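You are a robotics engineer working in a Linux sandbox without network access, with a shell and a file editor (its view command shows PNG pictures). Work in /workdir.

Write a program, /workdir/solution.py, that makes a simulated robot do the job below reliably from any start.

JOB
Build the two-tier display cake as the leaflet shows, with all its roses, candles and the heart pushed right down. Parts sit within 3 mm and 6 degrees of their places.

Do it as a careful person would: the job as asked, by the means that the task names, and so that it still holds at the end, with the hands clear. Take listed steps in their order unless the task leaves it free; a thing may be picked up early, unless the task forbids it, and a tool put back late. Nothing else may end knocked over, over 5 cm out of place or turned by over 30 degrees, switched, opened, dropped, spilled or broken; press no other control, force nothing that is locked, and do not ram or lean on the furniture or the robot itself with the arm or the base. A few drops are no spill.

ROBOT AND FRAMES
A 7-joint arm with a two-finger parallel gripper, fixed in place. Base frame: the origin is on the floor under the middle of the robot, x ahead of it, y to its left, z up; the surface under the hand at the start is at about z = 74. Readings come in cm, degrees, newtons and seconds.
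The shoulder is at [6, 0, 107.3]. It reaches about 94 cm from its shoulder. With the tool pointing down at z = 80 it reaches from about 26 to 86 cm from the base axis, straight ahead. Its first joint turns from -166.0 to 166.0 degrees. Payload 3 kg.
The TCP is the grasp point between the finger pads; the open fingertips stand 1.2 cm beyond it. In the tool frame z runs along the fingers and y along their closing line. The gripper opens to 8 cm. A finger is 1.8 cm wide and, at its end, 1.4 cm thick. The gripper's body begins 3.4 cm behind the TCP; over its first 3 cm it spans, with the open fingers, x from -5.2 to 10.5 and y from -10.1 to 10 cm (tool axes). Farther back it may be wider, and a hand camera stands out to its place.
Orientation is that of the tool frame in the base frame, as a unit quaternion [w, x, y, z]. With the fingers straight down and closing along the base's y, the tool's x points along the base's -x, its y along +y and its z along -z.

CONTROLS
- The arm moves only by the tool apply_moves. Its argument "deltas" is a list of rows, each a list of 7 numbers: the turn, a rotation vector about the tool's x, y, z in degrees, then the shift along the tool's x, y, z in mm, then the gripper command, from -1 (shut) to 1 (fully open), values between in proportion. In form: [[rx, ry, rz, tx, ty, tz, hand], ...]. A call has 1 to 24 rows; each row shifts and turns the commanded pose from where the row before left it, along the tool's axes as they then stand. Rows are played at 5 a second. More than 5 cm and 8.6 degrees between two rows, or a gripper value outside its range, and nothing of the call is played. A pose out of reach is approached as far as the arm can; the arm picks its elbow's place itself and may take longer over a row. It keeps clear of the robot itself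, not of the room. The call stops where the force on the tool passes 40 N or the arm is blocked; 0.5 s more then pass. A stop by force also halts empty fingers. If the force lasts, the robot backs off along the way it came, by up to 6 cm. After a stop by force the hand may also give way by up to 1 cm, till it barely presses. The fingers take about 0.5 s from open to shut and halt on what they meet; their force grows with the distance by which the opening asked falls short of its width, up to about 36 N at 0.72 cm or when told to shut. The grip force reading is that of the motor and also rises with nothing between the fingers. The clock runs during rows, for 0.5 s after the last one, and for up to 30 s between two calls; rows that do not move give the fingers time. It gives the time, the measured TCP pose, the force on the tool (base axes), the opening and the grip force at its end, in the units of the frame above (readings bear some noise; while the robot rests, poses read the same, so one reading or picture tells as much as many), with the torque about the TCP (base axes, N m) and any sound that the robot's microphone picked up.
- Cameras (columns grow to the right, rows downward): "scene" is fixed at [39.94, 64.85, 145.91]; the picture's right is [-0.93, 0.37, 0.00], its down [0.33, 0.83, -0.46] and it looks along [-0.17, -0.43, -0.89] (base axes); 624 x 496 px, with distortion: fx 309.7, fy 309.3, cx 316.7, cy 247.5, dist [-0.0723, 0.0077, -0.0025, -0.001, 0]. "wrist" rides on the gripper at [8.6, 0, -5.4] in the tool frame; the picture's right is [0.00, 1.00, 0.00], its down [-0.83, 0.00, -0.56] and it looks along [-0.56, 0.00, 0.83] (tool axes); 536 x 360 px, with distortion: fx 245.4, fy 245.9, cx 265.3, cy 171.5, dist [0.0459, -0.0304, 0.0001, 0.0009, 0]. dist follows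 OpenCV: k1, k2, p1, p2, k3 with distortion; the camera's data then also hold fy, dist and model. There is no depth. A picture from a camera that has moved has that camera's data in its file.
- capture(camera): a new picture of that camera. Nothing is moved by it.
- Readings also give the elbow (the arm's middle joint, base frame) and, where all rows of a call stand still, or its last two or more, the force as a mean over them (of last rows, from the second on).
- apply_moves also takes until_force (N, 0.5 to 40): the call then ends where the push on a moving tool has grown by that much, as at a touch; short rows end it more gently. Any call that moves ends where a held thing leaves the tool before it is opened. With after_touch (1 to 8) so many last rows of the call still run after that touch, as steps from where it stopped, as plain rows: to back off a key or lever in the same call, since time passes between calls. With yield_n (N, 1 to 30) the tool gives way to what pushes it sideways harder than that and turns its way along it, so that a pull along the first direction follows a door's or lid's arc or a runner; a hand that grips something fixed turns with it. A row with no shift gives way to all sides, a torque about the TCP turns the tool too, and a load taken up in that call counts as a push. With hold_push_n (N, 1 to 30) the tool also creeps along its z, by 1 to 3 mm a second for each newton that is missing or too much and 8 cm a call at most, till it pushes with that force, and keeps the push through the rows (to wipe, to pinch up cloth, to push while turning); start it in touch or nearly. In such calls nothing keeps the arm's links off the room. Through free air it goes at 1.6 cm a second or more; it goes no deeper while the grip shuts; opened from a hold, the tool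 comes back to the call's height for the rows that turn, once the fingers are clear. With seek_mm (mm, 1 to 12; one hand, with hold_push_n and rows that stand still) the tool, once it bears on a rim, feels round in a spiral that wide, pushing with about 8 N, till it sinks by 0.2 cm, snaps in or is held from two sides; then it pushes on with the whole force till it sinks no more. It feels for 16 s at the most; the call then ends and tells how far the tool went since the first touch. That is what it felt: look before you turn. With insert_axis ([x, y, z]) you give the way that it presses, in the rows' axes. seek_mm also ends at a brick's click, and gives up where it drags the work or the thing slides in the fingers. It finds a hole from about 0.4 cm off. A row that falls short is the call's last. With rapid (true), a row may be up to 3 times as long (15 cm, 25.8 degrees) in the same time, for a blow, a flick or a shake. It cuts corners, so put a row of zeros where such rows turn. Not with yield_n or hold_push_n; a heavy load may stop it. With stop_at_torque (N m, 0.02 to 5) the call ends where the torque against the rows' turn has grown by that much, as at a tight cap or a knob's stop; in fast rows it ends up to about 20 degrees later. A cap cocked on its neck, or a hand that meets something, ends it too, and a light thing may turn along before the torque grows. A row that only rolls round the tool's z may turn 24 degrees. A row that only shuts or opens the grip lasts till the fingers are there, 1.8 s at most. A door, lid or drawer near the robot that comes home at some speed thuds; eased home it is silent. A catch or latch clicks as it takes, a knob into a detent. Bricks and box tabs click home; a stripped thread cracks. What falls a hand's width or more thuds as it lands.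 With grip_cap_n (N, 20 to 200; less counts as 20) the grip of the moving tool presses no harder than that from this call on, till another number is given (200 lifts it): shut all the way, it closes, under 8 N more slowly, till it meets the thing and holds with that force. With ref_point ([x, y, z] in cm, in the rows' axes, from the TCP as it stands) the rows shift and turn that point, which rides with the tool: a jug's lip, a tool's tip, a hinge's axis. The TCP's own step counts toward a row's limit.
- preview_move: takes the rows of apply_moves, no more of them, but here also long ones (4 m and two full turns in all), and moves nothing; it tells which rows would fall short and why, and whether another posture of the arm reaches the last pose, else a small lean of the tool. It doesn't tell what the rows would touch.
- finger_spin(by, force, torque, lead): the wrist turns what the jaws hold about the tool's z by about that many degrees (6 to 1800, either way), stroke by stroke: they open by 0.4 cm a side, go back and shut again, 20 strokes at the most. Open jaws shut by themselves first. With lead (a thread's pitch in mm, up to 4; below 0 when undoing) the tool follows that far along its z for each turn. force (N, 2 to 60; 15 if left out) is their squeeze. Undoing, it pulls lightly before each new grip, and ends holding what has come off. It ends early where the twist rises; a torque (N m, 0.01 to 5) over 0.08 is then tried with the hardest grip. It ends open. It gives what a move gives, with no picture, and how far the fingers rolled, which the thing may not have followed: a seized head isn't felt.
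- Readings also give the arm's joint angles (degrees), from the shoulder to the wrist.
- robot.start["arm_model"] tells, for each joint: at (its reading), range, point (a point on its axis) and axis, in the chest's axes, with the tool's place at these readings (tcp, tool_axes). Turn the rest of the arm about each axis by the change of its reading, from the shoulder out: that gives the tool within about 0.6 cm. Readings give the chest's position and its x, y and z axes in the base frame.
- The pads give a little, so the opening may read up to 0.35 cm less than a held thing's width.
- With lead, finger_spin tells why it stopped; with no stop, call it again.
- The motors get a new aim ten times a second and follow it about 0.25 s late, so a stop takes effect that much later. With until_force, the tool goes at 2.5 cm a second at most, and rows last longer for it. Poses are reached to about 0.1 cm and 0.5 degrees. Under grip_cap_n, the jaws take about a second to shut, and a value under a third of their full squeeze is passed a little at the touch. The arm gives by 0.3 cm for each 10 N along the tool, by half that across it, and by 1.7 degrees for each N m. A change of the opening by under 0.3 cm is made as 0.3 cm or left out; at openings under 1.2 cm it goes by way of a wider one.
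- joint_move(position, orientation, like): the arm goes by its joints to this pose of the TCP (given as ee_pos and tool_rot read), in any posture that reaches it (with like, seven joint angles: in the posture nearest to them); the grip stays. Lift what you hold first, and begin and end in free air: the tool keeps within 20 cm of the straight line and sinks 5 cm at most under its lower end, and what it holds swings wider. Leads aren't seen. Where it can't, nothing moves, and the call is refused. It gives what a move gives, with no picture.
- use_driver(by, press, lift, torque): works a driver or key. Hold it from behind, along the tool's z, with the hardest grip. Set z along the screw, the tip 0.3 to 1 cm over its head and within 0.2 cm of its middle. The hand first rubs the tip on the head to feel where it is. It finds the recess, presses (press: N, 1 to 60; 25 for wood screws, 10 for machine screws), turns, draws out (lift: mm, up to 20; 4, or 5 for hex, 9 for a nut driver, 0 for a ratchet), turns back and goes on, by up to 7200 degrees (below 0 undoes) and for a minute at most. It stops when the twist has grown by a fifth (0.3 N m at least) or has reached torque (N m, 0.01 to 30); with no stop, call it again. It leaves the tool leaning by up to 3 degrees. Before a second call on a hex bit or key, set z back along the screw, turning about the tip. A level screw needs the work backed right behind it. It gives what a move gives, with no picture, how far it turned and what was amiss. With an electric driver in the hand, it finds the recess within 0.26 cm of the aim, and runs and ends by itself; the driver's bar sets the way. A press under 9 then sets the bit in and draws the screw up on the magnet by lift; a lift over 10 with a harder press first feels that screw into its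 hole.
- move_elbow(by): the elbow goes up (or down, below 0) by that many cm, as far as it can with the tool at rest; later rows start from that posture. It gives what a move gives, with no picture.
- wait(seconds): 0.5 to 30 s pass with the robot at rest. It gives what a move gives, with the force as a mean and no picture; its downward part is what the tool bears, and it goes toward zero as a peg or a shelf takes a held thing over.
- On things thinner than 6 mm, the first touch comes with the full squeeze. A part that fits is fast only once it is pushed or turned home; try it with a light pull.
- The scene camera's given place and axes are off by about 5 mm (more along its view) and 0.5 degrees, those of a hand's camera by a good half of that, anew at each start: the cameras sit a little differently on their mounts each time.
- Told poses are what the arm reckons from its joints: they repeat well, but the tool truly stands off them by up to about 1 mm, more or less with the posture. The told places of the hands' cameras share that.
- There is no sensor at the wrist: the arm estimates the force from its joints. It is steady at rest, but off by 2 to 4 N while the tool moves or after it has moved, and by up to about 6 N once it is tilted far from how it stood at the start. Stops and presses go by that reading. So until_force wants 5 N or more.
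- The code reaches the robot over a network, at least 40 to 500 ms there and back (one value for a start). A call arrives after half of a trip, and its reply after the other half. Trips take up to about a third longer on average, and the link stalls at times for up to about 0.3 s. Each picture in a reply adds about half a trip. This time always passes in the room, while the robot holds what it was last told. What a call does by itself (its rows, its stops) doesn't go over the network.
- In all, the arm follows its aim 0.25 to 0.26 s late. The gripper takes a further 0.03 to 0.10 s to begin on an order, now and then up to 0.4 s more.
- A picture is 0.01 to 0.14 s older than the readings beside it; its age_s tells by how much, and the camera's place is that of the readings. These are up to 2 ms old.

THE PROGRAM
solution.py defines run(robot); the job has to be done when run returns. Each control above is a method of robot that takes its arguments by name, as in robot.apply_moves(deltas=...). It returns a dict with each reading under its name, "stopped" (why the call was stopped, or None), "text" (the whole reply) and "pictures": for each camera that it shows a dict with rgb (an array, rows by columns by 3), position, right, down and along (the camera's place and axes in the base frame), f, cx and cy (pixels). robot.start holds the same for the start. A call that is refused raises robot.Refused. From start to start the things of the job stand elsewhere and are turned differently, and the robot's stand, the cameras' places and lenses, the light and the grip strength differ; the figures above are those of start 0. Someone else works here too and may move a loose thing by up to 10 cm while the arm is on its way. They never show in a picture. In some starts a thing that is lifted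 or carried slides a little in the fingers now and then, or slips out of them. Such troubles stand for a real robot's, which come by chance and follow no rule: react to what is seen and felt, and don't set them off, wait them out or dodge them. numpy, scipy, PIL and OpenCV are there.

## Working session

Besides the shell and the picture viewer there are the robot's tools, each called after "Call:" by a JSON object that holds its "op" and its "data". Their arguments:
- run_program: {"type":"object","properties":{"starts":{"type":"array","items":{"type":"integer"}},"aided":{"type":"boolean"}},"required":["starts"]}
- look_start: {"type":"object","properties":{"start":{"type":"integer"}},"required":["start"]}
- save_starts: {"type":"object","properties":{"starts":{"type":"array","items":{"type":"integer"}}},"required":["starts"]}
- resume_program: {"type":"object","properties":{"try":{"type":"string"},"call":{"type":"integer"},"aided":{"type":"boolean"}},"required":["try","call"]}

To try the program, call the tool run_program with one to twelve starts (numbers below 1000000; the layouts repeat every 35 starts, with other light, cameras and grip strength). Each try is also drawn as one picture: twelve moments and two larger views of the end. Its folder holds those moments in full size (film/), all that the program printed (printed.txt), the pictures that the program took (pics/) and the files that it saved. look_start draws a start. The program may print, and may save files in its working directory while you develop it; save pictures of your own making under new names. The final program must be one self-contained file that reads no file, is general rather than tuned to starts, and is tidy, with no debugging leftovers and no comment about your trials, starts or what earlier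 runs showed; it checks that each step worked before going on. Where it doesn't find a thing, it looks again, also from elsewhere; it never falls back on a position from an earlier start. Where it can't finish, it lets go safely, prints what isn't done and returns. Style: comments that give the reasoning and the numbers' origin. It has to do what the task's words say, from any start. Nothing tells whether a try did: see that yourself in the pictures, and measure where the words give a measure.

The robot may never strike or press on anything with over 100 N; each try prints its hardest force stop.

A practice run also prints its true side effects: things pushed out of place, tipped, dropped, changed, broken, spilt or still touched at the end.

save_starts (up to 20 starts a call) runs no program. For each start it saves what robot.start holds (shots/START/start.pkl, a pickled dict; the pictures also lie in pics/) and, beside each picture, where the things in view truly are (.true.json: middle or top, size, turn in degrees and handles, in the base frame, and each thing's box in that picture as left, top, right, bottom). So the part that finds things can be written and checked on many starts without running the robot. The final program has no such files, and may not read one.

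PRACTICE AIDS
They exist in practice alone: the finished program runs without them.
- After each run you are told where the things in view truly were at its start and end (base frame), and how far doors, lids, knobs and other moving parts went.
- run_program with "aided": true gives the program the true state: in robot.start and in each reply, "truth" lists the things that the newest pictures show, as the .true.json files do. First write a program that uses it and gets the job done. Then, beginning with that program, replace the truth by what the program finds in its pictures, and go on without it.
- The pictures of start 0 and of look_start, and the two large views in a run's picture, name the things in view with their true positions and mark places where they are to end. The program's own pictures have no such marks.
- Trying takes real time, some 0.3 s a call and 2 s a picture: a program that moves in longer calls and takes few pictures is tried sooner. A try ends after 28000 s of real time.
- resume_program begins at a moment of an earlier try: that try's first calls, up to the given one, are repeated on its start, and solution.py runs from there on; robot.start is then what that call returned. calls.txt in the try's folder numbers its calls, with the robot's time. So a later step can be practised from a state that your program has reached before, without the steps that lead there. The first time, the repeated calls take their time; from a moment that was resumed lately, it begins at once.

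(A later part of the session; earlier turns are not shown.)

View /workdir/tmp/a.png

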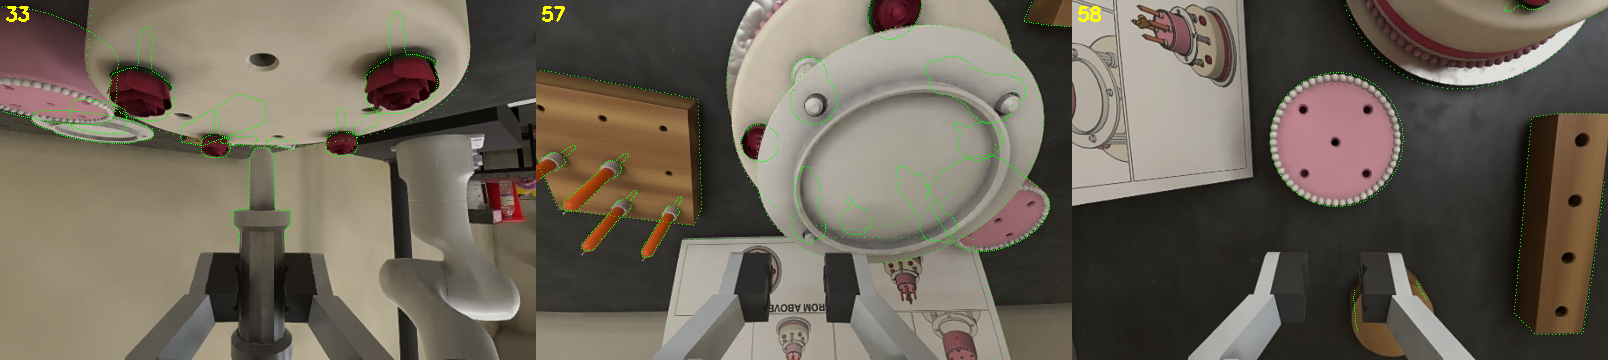

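```bash
cd /workdir && ls dev && wc -l dev/*.py && cat dev/build.sh && cat dev/p1*.py
```

```text
base0.py
build.sh
dbg.py
dl.py
kin0.py
lay.py
p1.py
p2.py
p3.py
p4.py
p5.py
p6.py
p7.py
t0.py
t1.py
t2.py
t3.py
x1.py
x2.py
x3.py
x4.py
x5.py
x6.py
x_collect.py
x_common.py
x_m.py
x_t.py
    54 dev/base0.py
    35 dev/dbg.py
    14 dev/dl.py
    45 dev/kin0.py
    15 dev/lay.py
   285 dev/p1.py
   242 dev/p2.py
   128 dev/p3.py
   339 dev/p4.py
   221 dev/p5.py
   348 dev/p6.py
   479 dev/p7.py
     6 dev/t0.py
     8 dev/t1.py
    18 dev/t2.py
    29 dev/t3.py
    26 dev/x1.py
    44 dev/x2.py
    52 dev/x3.py
    36 dev/x4.py
    58 dev/x5.py
    50 dev/x6.py
    50 dev/x_collect.py
    61 dev/x_common.py
     1 dev/x_m.py
     4 dev/x_t.py
  2648 total
cd /workdir/dev
if [ "$1" = final ]; then cat p1.py p2.py p3.py p4.py p5.py p6.py p7.py | grep -v '#DBG' > ../solution.py
else cat p1.py p2.py p3.py p4.py p5.py p6.py p7.py dbg.py $1 > ../solution.py; fi
python3 -m py_compile ../solution.py && wc -l ../solution.py
from collections import namedtuple
from functools import cached_property

import cv2
import numpy as np
from scipy import ndimage
from scipy.optimize import least_squares
from scipy.spatial.transform import Rotation

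UP = np.array([0.0, 0.0, 1.0])
TABLE = 74.0


# --------------------------------------------------------------------------------------
# Vectors and turns
# --------------------------------------------------------------------------------------

def unit(v):
    v = np.asarray(v, float)
    return v / np.linalg.norm(v)


def level(v):
    """The part of v that lies in the table's plane."""
    return np.array([v[0], v[1], 0.0])


def at_height(p, z):
    return np.array([p[0], p[1], z])


def heading(degrees):
    a = np.radians(degrees)
    return np.array([np.cos(a), np.sin(a), 0.0])


def azimuth(v):
    return float(np.degrees(np.arctan2(v[1], v[0])))


def wrap(degrees, period=360.0):
    return (degrees + period / 2) % period - period / 2


def turn(axis, degrees):
    return cv2.Rodrigues(unit(axis) * np.radians(degrees))[0]


def turn_vector(R):
    return Rotation.from_matrix(R).as_rotvec()


def turn_by(vector):
    return cv2.Rodrigues(np.asarray(vector, float))[0]


def angle_of(R):
    return float(np.degrees(np.arccos(np.clip((np.trace(R) - 1) / 2, -1, 1))))


def angle_between(a, b):
    return float(np.degrees(np.arccos(np.clip(unit(a) @ unit(b), -1, 1))))


def swing(a, b):
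    """The smallest turn that takes direction a to direction b."""
    axis = np.cross(unit(a), unit(b))
    if np.linalg.norm(axis) < 1e-9:
        axis = frame(a)[:, 0]
    return turn(axis, angle_between(a, b))


def frame(z, x=None):
    """Axes (as columns) with the given z, and with x as near to the given one as can be."""
    z = unit(z)
    x = np.eye(3)[np.argmin(np.abs(z))] if x is None else np.asarray(x, float)
    x = unit(x - z * (x @ z))
    return np.column_stack([x, np.cross(z, x), z])


# --------------------------------------------------------------------------------------
# The arm's kinematics (link lengths and joint ranges as robot.start["arm_model"] has them)
# --------------------------------------------------------------------------------------

SHOULDER = np.array([6.0, 0.0, 107.3])
UPPER_ARM = np.array([8.25, 0.0, 31.6])
FOREARM = np.array([-8.25, 0.0, 38.4])
WRIST_TO_TCP = np.array([-8.8, 0.0, 20.7])
# Joint 4 reads 27 degrees with the arm stretched; 36 keeps it off that singular posture.
RANGES = np.array([[-164, 164], [-99, 99], [-164, 164], [36, 174], [-164, 164], [-33, 179],
                   [-209, 119]], float)


def about_z(a):
    R = np.zeros(np.shape(a) + (3, 3))
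    R[..., 0, 0] = R[..., 1, 1] = np.cos(a)
    R[..., 1, 0] = np.sin(a)
    R[..., 0, 1] = -np.sin(a)
    R[..., 2, 2] = 1
    return R


def about_y(a):
    R = np.zeros(np.shape(a) + (3, 3))
    R[..., 0, 0] = R[..., 2, 2] = np.cos(a)
    R[..., 0, 2] = np.sin(a)
    R[..., 2, 0] = -np.sin(a)
    R[..., 1, 1] = 1
    return R


def chain(joints):
    """For one posture: the seven joints' axes, a point on each, the TCP and the tool's axes."""
    q = np.radians(joints)
    z, y = about_z(q), about_y(q)
    first = z[0] @ y[1]
    upper = first @ z[2]
    elbow = SHOULDER + upper @ UPPER_ARM
    fore = upper @ y[3]
    wrist = elbow + fore @ FOREARM
    last = fore @ z[4] @ y[5]
    p = wrist + last @ WRIST_TO_TCP
    axes = np.array([UP, first[:, 1], upper[:, 2], upper[:, 1], fore[:, 2], last[:, 1], last[:, 2]])
    return axes, np.array([SHOULDER] * 3 + [elbow, wrist, wrist, p]), p, last @ z[6]


def forward(joints):
    return chain(joints)[2:]


def follow(joints, p, R):
    """The posture that a short straight move ends in: the arm turns its joints least."""
    q = np.array(joints, float)
    for _ in range(8):
        axes, points, now, facing = chain(q)
        # Turns count 30 cm to the radian, about the length of the hand and wrist.
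        error = np.concatenate([p - now, 30 * cv2.Rodrigues(R @ facing.T)[0].ravel()])
        if np.abs(error).max() < 0.05:
            return q if ((q > RANGES[:, 0]) & (q < RANGES[:, 1])).all() else None
        J = np.hstack([np.cross(axes, now - points), 30 * axes]).T
        q += np.degrees(J.T @ np.linalg.solve(J @ J.T + 0.5 * np.eye(6), error))
    return None


def postures(p, R):
    """All postures that reach a tool pose, in closed form for each 3 degrees of joint 7."""
    q7 = np.radians(np.arange(RANGES[6, 0], RANGES[6, 1], 3.0))
    last = R @ about_z(-q7)
    to_shoulder = np.einsum("nji,nj->ni", last, SHOULDER - p + last @ WRIST_TO_TCP)
    a, b = np.linalg.norm(UPPER_ARM), np.linalg.norm(FOREARM)
    cosine = ((to_shoulder ** 2).sum(1) - a * a - b * b) / (2 * a * b)
    stretched = np.arctan2(UPPER_ARM[0], UPPER_ARM[2]) - np.arctan2(FOREARM[0], FOREARM[2])
    q4 = np.arccos(np.clip(cosine, -1, 1)) + stretched
    in_forearm = -(FOREARM + about_y(-q4) @ UPPER_ARM)
    ratio = in_forearm[:, 2] / np.hypot(to_shoulder[:, 0], to_shoulder[:, 2])
    ok = (np.abs(cosine) < 1) & (np.abs(ratio) < 1)
    if not ok.any():
        return np.empty((0, 7))
    q7, last, to_shoulder, q4, in_forearm, ratio = (
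        v[ok] for v in (q7, last, to_shoulder, q4, in_forearm, ratio))
    found = []
    for sign in (1, -1):
        q6 = sign * np.arccos(ratio) - np.arctan2(to_shoulder[:, 0], to_shoulder[:, 2])
        w = np.einsum("nij,nj->ni", about_y(q6), to_shoulder)
        q5 = np.arctan2(0, in_forearm[:, 0]) - np.arctan2(w[:, 1], w[:, 0])
        upper = last @ about_y(-q6) @ about_z(-q5) @ about_y(-q4)
        for side in (1, -1):
            found.append(np.column_stack([
                np.arctan2(side * upper[:, 1, 2], side * upper[:, 0, 2]),
                side * np.arccos(np.clip(upper[:, 2, 2], -1, 1)),
                np.arctan2(side * upper[:, 2, 1], -side * upper[:, 2, 0]), q4, q5, q6, q7]))
    middle = RANGES.mean(1)
    q = wrap(np.degrees(np.vstack(found)) - middle) + middle
    return q[((q > RANGES[:, 0]) & (q < RANGES[:, 1])).all(1)]


def strain(q):
    """How awkward a posture is: near a joint's end, elbow swung out, leaning back."""
    margin = np.minimum(q - RANGES[:, 0], RANGES[:, 1] - q)
    margin[..., 3] += 12
    return ((np.maximum(0, 25 - margin) ** 2).sum(-1) / 100 + (q[..., 2] / 50) ** 2
            + (q[..., 4] / 110) ** 2 + (np.maximum(0, -25 - q[..., 1]) / 15) ** 2)


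def best_posture(p, R):
    q = postures(p, R)
    return q[np.argmin(strain(q))] if len(q) else None


# --------------------------------------------------------------------------------------
# Room for the hand: points on the robot against simple solids
# --------------------------------------------------------------------------------------

def box_skin(xs, ys, zs, step):
    """Points on the faces of a box."""
    axes = [np.linspace(lo, hi, int(np.ceil((hi - lo) / step)) + 1) for lo, hi in (xs, ys, zs)]
    grid = np.stack(np.meshgrid(*axes, indexing="ij"), -1)
    outer = np.ones(grid.shape[:3], bool)
    outer[1:-1, 1:-1, 1:-1] = False
    return grid[outer]


def hand_body():
    """The gripper's body in the tool frame, as measured on its pictures and by touch."""
    body = box_skin((-2.2, 2.2), (-9.2, 9.2), (-10.5, -3.4), 0.8)
    back = -3.4 - body[:, 2]
    body[:, 0] *= 1 + back / 17
    body[:, 1] *= 1 + 0.1 * np.minimum(back / 1.5, 1)
    camera = box_skin((-1.3, 1.3), (-2.1, 2.1), (-2.4, 0.1), 0.8) @ CAMERA_BLOCK.T + CAMERA_PLACE
    bracket = np.linspace([8.5, 0, -7], [3, 0, -10], 8)
    return np.vstack([body, camera, bracket + [0, 1, 0], bracket - [0, 1, 0],
                      box_skin((-5.2, -2.5), (-2.1, 2.1), (-9.2, -4.6), 0.8),
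                      box_skin((-3.6, 3.6), (-9, 9), (-17, -10.5), 1.8)])


def finger():
    """One finger, y counted outward from its pad: 1.4 thick at the tip, 2.4 farther back."""
    points = box_skin((-0.9, 0.9), (0, 1.35), (-3.4, 1.2), 0.46)
    back = np.clip((-0.3 - points[:, 2]) / 1.7, 0, 1)
    points[:, 0] *= 1 + 0.17 * back
    points[:, 1] *= 1 + 0.78 * back
    return points


CAMERA_PLACE = np.array([8.6, 0.0, -5.4])
CAMERA_AXES = np.column_stack([[0, 1, 0], [-0.8275, 0, -0.5613], [-0.5613, 0, 0.8275]])
CAMERA_BLOCK = CAMERA_AXES[:, [1, 0, 2]]
HAND_BODY, FINGER = hand_body(), finger()


def finger_points(opening):
    one = FINGER + [0, opening / 2, 0]
    return np.vstack([one, one * [1, -1, 1]])


def arm_balls(joints):
    """Centres and radii of balls that cover the wrist, the forearm and the elbow."""
    axes, points, p, R = chain(joints)
    elbow, wrist, across = points[3], points[4], axes[5]
    centres = [p - R[:, 2] * back for back in (14.5, 19, 24.5)]
    centres += [(centres[1] + wrist) / 2, wrist, wrist + 7 * across, wrist - 7 * across]
    centres += [wrist + (elbow - wrist) * t for t in (0.2, 0.4, 0.6, 0.8, 1.0)]
    return np.array(centres), np.array([4.8, 5, 5.5, 5.5, 6, 5.5, 5.5, 9, 8, 7, 8, 10])


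class Can:
    """A cylinder from one end's middle to the other's."""

    def __init__(self, a, b, radius):
        self.centre, self.axis = (a + b) / 2, unit(b - a)
        self.half, self.radius = np.linalg.norm(b - a) / 2, radius

    def distance(self, points):
        d = points - self.centre
        along = d @ self.axis
        out = np.sqrt(np.maximum((d * d).sum(-1) - along ** 2, 0)) - self.radius
        over = np.abs(along) - self.half
        return (np.hypot(np.maximum(out, 0), np.maximum(over, 0))
                + np.minimum(np.maximum(out, over), 0))


class Box:
    def __init__(self, centre, axes, size):
        self.centre, self.axes, self.half = centre, axes, np.asarray(size, float) / 2

    def distance(self, points):
        d = np.abs((points - self.centre) @ self.axes) - self.half
        return np.linalg.norm(np.maximum(d, 0), axis=-1) + np.minimum(d.max(-1), 0)


def gap(points, solids, enough=3.0):
    """The least distance from the points to the solids, counted up to `enough`."""
    middle = (points.min(0) + points.max(0)) / 2
    spread = np.sqrt(((points - middle) ** 2).sum(1).max())
    least = enough
    for solid in solids:
        if solid.distance(middle) - spread < least:
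            least = min(least, solid.distance(points).min())
    return least


def arm_gap(joints, solids):
    centres, radii = arm_balls(joints)
    return min([(centres[:, 2] - radii).min() - TABLE]
               + [(solid.distance(centres) - radii).min() for solid in solids])
```

```bash
cd /workdir && cat dev/p2*.py dev/p3*.py
```

```text
# --------------------------------------------------------------------------------------
# The arm
# --------------------------------------------------------------------------------------

class Setback(Exception):
    """A step did not go as planned; the job looks again and tries anew."""


class Arm:
    """The robot's controls in base-frame terms, with the newest readings."""

    def __init__(self, robot):
        self.robot = robot
        self.opening = 8.0
        self.note(robot.start)

    def note(self, reply):
        self.reply = reply
        self.p = np.array(reply["ee_pos"], float)
        w, x, y, z = reply["tool_rot"]
        self.R = Rotation.from_quat([x, y, z, w]).as_matrix()
        self.q = np.array(reply["joint angles"], float)
        self.width = float(reply["gripper_width"])
        self.force = np.array(reply.get("mean force") or reply["wrist_force"], float)
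        self.stopped = reply.get("stopped")

    def play(self, rows, **options):
        """Plays rows of (turn, shift); tells whether they all ran."""
        hand = self.opening / 4 - 1
        rows = [[float(v) for v in row] + [float(hand)] for row in rows]
        for first in range(0, len(rows), 24):
            self.note(self.robot.apply_moves(deltas=rows[first:first + 24], **options))
            if self.stopped:
                return False
        return True

    def must(self, arrived):
        if not arrived:
            raise Setback("the arm was stopped: %s" % self.stopped)

    def glide(self, p, R=None, pace=3.0, turn_pace=6.0, ease=True, pivot=None, **options):
        """A straight move at `pace` cm and `turn_pace` degrees a row at most.

        With `pivot` (tool frame) it is that point which goes straight, not the TCP.
        """
        R = self.R if R is None else R
        pivot = np.zeros(3) if pivot is None else pivot
        start, end = self.p + self.R @ pivot, p + R @ pivot
        vector = turn_vector(self.R.T @ R)
        count = max(np.linalg.norm(p - self.p) / pace,
                    np.degrees(np.linalg.norm(vector)) / turn_pace, 1)
        ease = ease and count > 1
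        # Each call ends at rest, so a long move is eased call by call.
        calls = int(np.ceil(count * (1.5 if ease else 1) / 24))
        t = np.linspace(0, 1, int(np.ceil(count * (1.5 if ease else 1) / calls)) + 1)
        t = t * t * (3 - 2 * t) if ease else t
        origin = self.R
        for call in range(calls):
            shares = (call + t) / calls
            axes = [origin @ turn_by(vector * s) for s in shares]
            places = [start + (end - start) * s - A @ pivot for s, A in zip(shares, axes)]
            rows = [[*np.degrees(vector * (shares[i + 1] - shares[i])),
                     *(10 * axes[i].T @ (places[i + 1] - places[i]))] for i in range(len(t) - 1)]
            if not self.play(rows, **options):
                return False
        return True

    def shift(self, by, **options):
        return self.glide(self.p + by, **options)

    def settle(self, p, R):
        """Takes out what a move left over (poses are reached to about 0.1 cm, 0.5 degrees)."""
        for _ in range(2):
            if np.linalg.norm(p - self.p) < 0.03 and angle_of(self.R.T @ R) < 0.3:
                break
            self.glide(p, R, pace=0.5, turn_pace=2)
        return np.linalg.norm(p - self.p) < 0.25

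    def feel(self, by, force=5.0, pace=0.1):
        """Moves slowly until something pushes back; tells whether it did."""
        return not self.shift(by, pace=pace, ease=False, until_force=force)

    def swing_to(self, posture):
        p, R = forward(posture)
        x, y, z, w = Rotation.from_matrix(R).as_quat()
        self.note(self.robot.joint_move(position=[float(v) for v in p],
                                        orientation=[float(v) for v in (w, x, y, z)],
                                        like=[float(v) for v in posture]))
        return not self.stopped

    def set_opening(self, opening):
        self.opening = float(np.clip(opening, 0, 8))
        self.play([[0] * 6] * 2)

    def squeeze(self, newtons=200):
        self.opening = 0.0
        self.play([[0] * 6] * 3, grip_cap_n=newtons)


# --------------------------------------------------------------------------------------
# Pictures
# --------------------------------------------------------------------------------------

def ramp(values, zero, one):
    return np.clip((values - zero) / (one - zero), 0, 1)


def colour_classes(rgb):
    """How much each pixel looks like each colour of the kit, from 0 to 1.

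    The bounds lie halfway between the colours' log ratios, red/green and green/blue: wood
    (0.3, 0.35), gold (0.3, 1.1), orange (0.9, 1.5), pink (0.35, -0.05), red (1.3, -0.4).
    """
    red, green, blue = np.moveaxis(np.log(cv2.GaussianBlur(rgb, (0, 0), 0.6) + 4), -1, 0)
    warm, yellow = red - green, green - blue
    golden = yellow - 1.3 * warm
    return {
        # Graded, since the table's sheen comes near to a shaded white.
        "white": (ramp(green, np.log(55), np.log(200)) * ramp(np.abs(warm), 0.24, 0.14)
                  * ramp(yellow, 0.4, 0.25)),
        "wood": (ramp(warm, 0.12, 0.22) * ramp(warm, 0.7, 0.55) * ramp(yellow, 0.08, 0.2)
                 * ramp(golden, 0.45, 0.25)),
        "gold": ramp(golden, 0.15, 0.4) * ramp(warm, 0.7, 0.55) * ramp(warm, -0.2, -0.05),
        "orange": ramp(warm, 0.55, 0.75) * ramp(yellow, 0.3, 0.7),
        "pink": ramp(warm, 0.15, 0.27) * ramp(warm, 0.9, 0.7) * ramp(yellow, 0.2, 0.08),
        "red": ramp(warm, 0.45, 0.8) * ramp(yellow, 0.3, 0.0),
        "green": ramp(warm, -0.08, -0.25) * ramp(yellow, 0.1, 0.3)}


class View:
    """One picture with its camera.

    `mount` corrects the told place (cm) and axes (radians), `gains` the colours.
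    """

    def __init__(self, picture, mount=np.zeros(6), gains=1.0):
        self.rgb = (np.asarray(picture["rgb"]) * gains).astype(np.float32)
        self.told_place = np.array(picture["position"], float)
        told = np.column_stack([picture["right"], picture["down"], picture["along"]])
        u, _, vt = np.linalg.svd(told)
        self.told_axes = u @ vt
        self.focal = np.array([picture["f"], picture.get("fy", picture["f"])], float)
        self.middle = np.array([picture["cx"], picture["cy"]], float)
        self.bend = np.array(picture.get("dist", np.zeros(5)), float)
        self.size = np.array(self.rgb.shape[1::-1])
        self.hidden = np.zeros(self.rgb.shape[:2], bool)
        self.remount(mount)

    @cached_property
    def classes(self):
        return colour_classes(self.rgb)

    def remount(self, mount):
        self.place = self.told_place + self.told_axes @ mount[:3]
        self.axes = self.told_axes @ turn_by(mount[3:])

    def project(self, points):
        local = (points - self.place) @ self.axes
        depth = np.maximum(local[..., 2], 1e-3)
        # The lens polynomial folds back far outside the picture, so rays are cut off before.
        x, y = np.clip(local[..., 0] / depth, -1.5, 1.5), np.clip(local[..., 1] / depth, -1.2, 1.2)
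        k1, k2, p1, p2, k3 = self.bend
        r2 = x * x + y * y
        radial = 1 + np.minimum(r2, 2) * (k1 + np.minimum(r2, 2) * (k2 + np.minimum(r2, 2) * k3))
        return self.middle + self.focal * np.stack(
            [x * radial + 2 * p1 * x * y + p2 * (r2 + 2 * x * x),
             y * radial + p1 * (r2 + 2 * y * y) + 2 * p2 * x * y], -1)

    def rays(self, pixels):
        plain = (np.asarray(pixels, float).reshape(-1, 1, 2) - self.middle) / self.focal
        xy = cv2.undistortPoints(plain, np.eye(3), self.bend).reshape(-1, 2)
        return np.column_stack([xy, np.ones(len(xy))]) @ self.axes.T

    def on_level(self, pixels, z):
        rays = self.rays(pixels)
        return self.place + rays * ((z - self.place[2]) / rays[:, 2:])

    def read(self, image, pixels):
        """The image's values at (fractional) pixels, of any array shape."""
        flat = np.asarray(pixels, np.float32).reshape(-1, 2)
        rows = -(-len(flat) // 1024)
        grid = np.resize(flat, (rows, 1024, 2)) if rows > 1 else flat[None]
        values = cv2.remap(image, grid, None, cv2.INTER_LINEAR, borderMode=cv2.BORDER_REPLICATE)
        values = values.reshape((-1,) + image.shape[2:])[:len(flat)]
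        return values.reshape(np.shape(pixels)[:-1] + image.shape[2:])

    def shadow(self, bodies, margin):
        """The pixels that convex bodies, each given by its corners, cover."""
        mask = np.zeros(self.hidden.shape, np.uint8)
        for corners in bodies:
            ahead = corners[(corners - self.place) @ self.axes[:, 2] > 1]
            if len(ahead) > 2:
                hull = cv2.convexHull(np.round(self.project(ahead)).astype(np.int32))
                cv2.fillConvexPoly(mask, hull, 1)
        return cv2.dilate(mask, disc_kernel(margin)) > 0

    def hide_fingers(self, p, R, opening):
        tip, root = (FINGER[part] + [0, opening / 2, 0]
                     for part in (FINGER[:, 2] > -0.8, FINGER[:, 2] < -0.3))
        root = np.vstack([root, root - [0, 0, 1.6]])
        self.hidden = self.shadow([(part * [1, side, 1]) @ R.T + p
                                   for part in (tip, root) for side in (1, -1)], 2)

    def shows(self, pixels):
        """Whether pixels lie in the picture and not behind the robot's own fingers."""
        inside = ((pixels >= 1) & (pixels <= self.size - 2)).all(-1)
        u, v = np.moveaxis(np.clip(np.round(pixels), 0, self.size - 1).astype(int), -1, 0)
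        return inside & ~self.hidden[v, u]


class Sheet:
    """A square grid on a plane: pictures are redrawn on it as if seen straight on."""

    def __init__(self, centre, half, step, axes=np.eye(3)):
        self.centre, self.step, self.axes = centre, step, axes
        self.count = int(round(half / step))
        line = np.arange(-self.count, self.count + 1) * step
        self.x, self.y = np.meshgrid(line, line)
        self.points = centre + self.x[..., None] * axes[:, 0] + self.y[..., None] * axes[:, 1]

    def draw(self, view, image):
        pixels = view.project(self.points)
        return view.read(image, pixels), view.shows(pixels)

    def point(self, row, column):
        return self.centre + self.step * ((column - self.count) * self.axes[:, 0]
                                          + (row - self.count) * self.axes[:, 1])


def disc_kernel(radius):
    n = int(np.ceil(radius))
    y, x = np.mgrid[-n:n + 1, -n:n + 1]
    return (x * x + y * y <= radius * radius).astype(np.uint8)


def peaks(score, spacing, least, most):
    """(row, column) of the best local maxima."""
    top = (score == cv2.dilate(score, disc_kernel(spacing))) & (score > least)
    cells = np.argwhere(top)
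    return cells[np.argsort(-score[top])[:most]]


# --------------------------------------------------------------------------------------
# The kit (cm), measured on close pictures of the parts
# --------------------------------------------------------------------------------------

CAKE_HEIGHT, TIER_HEIGHT, PLATE_FLOOR, PILLAR_SHOULDER = 8.2, 5.5, 0.4, 7.48
CAKE_TOP = TABLE + CAKE_HEIGHT
DIAGONALS = np.array([heading(45 + 90 * i) for i in range(4)])
AXES = np.array([heading(90 * i) for i in range(4)])
PILLAR_HOLES, ROSE_HOLES = 6.21 * DIAGONALS, 7.81 * AXES
CAKE_HOLES = np.vstack([PILLAR_HOLES, ROSE_HOLES])
CAKE_BORES = np.array([0.55] * 4 + [0.25] * 4)
TIER_HOLES, TIER_BORES = np.vstack([np.zeros(3), 3.39 * DIAGONALS]), np.full(5, 0.26)
# Spikes stand 0.6 above the table in the nine holes of the wooden block.
BLOCK_SITES = np.array([[x, y, 0.6] for x in (-5.2, 0, 5.2) for y in (-5.2, 0, 5.2)])


def spot_cake(view):
    """A first idea of the cake: a pale disc with four big and four small holes."""
    sheet = Sheet(np.array([50.0, 5.0, CAKE_TOP]), 80, 0.2)
    light, seen = sheet.draw(view, view.rgb.mean(2))
    around = cv2.morphologyEx(light, cv2.MORPH_CLOSE, disc_kernel(5))
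    dark = cv2.GaussianBlur((1 - light / (around + 1)) * seen, (0, 0), 1.0).astype(np.float32)
    # A hole is a dark dot with an even, pale surround.
    ring = disc_kernel(9) - np.pad(disc_kernel(6), 3)
    even = cv2.erode(light, ring) / (cv2.dilate(light, ring) + 1)
    pale = around > 0.55 * np.percentile(light[seen], 99)
    dots = np.array([sheet.point(*cell) for cell in peaks(dark * (even > 0.6) * pale, 5, 0.2, 60)])
    near = cv2.dilate(dark, disc_kernel(2)) * (even > 0.6)
    best, best_score = None, 0.0
    for a in dots:
        for b in dots:
            # Neighbouring pillar holes are 8.56 apart; the scene camera's errors allow 6 %.
            if abs(np.linalg.norm(b - a) - 8.56) < 0.5:
                centre = (a + b) / 2 + np.cross(UP, b - a) / 2
                holes = centre + CAKE_HOLES @ frame(UP, b - a).T * np.linalg.norm(b - a) / 8.56
                cells = np.round((holes - sheet.centre) / sheet.step).astype(int) + sheet.count
                cells = np.clip(cells, 0, 2 * sheet.count)
                score = np.minimum(near[cells[:, 1], cells[:, 0]] / (0.6 * CAKE_BORES), 1).sum()
                if score > best_score:
                    best, best_score = (centre, wrap(azimuth(b - a), 90)), score
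    return best, best_score


def dark_spot(view, light, mouth, bore, reach=0.45):
    """The pixel in the middle of a hole's dark bore near `mouth`, or None."""
    sheet = Sheet(mouth, bore + reach + 0.35, 0.04)
    patch, seen = sheet.draw(view, light)
    radius = np.hypot(sheet.x, sheet.y)
    if not seen[radius < bore + 0.3].all():
        return None
    ratio = patch / np.percentile(patch[seen], 65)
    smooth = cv2.GaussianBlur(ratio, (0, 0), 0.4 * bore / sheet.step)
    darkest = np.unravel_index(np.argmin(np.where(radius < reach, smooth, 9)), ratio.shape)
    if smooth[darkest] > 0.68:
        return None
    # The chamfer round the bore is nearly as light as the top, so cut below its level.
    cut = (smooth[darkest] + 0.88) / 2
    labels = ndimage.label(ratio < cut + 0.06)[0]
    blob = labels == labels[darkest]
    weight = np.clip((cut - ratio) / 0.12 + 0.5, 0, 1) * blob
    area = weight.sum() * sheet.step ** 2 / (np.pi * bore ** 2)
    if not labels[darkest] or not 0.3 < area < 1.7 or blob[[0, -1]].any() or blob[:, [0, -1]].any():
        return None
    return view.project(sheet.point(*ndimage.center_of_mass(weight)))


def spot_points(view, mouths):
    """Where the dark spots of holes lie: the bore begins 0.17 down, in a 0.15 wide chamfer.

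    From a slant the near rim hides a part of the bore, and the spot seems less deep.
    """
    ray = mouths - view.place
    slope = np.hypot(ray[:, 0], ray[:, 1]) / np.abs(ray[:, 2]) + 1e-6
    return mouths - UP * np.minimum(0.17, (0.17 + 0.15 / slope) / 2)[:, None]


def lock_holes(view, light, centre, yaw, holes, bores, reach, turns):
    """The shift (up to `reach`) and turn that put a pattern of holes on the darkest dots."""
    sheet = Sheet(centre, np.abs(holes).max() * 1.45 + reach + 1, 0.08)
    patch, seen = sheet.draw(view, light)
    around = cv2.morphologyEx(patch, cv2.MORPH_CLOSE, disc_kernel((bores.max() + 0.3) / sheet.step))
    dark = cv2.GaussianBlur(((1 - patch / (around + 1)) * seen).astype(np.float32), (0, 0), 2.0)
    n, best = int(reach / sheet.step), (-1.0, centre, yaw)
    for by in turns:
        cells = np.round(holes @ turn(UP, yaw + by).T / sheet.step).astype(int) + sheet.count
        score = sum(dark[y - n:y + n + 1, x - n:x + n + 1] for x, y, _ in cells)
        row, column = np.unravel_index(np.argmax(score), score.shape)
        if score[row, column] > best[0]:
            shift = np.array([column - n, row - n, 0]) * sheet.step
            best = (score[row, column], centre + shift, yaw + by)
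    return best[1:]


def sight_holes(view, centre, yaw, holes, bores, reach=1.0, turns=range(-8, 9, 2)):
    """The holes of a pattern that one picture shows, as (places in the pattern, pixels)."""
    light = view.rgb.mean(2)
    centre, yaw = lock_holes(view, light, centre, yaw, holes, bores, reach, turns)
    mouths = centre + holes @ turn(UP, yaw).T
    spots = [dark_spot(view, light, mouth, bore) for mouth, bore in zip(mouths, bores)]
    found = [i for i, spot in enumerate(spots) if spot is not None]
    return holes[found], np.array([spots[i] for i in found]).reshape(-1, 2), centre, yaw


def hole_misses(view, holes, pixels, centre, yaw):
    return (view.project(spot_points(view, centre + holes @ turn(UP, yaw).T)) - pixels).ravel()


def calibrate(views, centre, yaw):
    """The hand camera's true mount and the cake's place, from views with the hand turned."""
    sights = [(view, *sight_holes(view, centre, yaw, CAKE_HOLES, CAKE_BORES, 2.5)[:2])
              for view in views]
    sights = [s for s in sights if len(s[1]) >= 4]
    if len(sights) < 3:
        raise Setback("too few of the cake's holes are seen")

    def misses(x):
        out = []
        for view, holes, pixels in sights:
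            view.remount(x[:6])
            out.append(hole_misses(view, holes, pixels, at_height(x[6:8], CAKE_TOP), x[8]))
        # The mount is told to about 3 mm and 0.3 degrees; a pixel's miss is about 0.5.
        return np.concatenate(out + [x[:3] / 0.6, x[3:6] / 0.01])

    fit = least_squares(misses, [0] * 6 + [centre[0], centre[1], yaw], loss="soft_l1",
                        x_scale=[0.1] * 3 + [0.005] * 3 + [0.1, 0.1, 1])
    return fit.x[:6], at_height(fit.x[6:8], CAKE_TOP), fit.x[8], float(np.sqrt(np.mean(fit.fun ** 2)))
```

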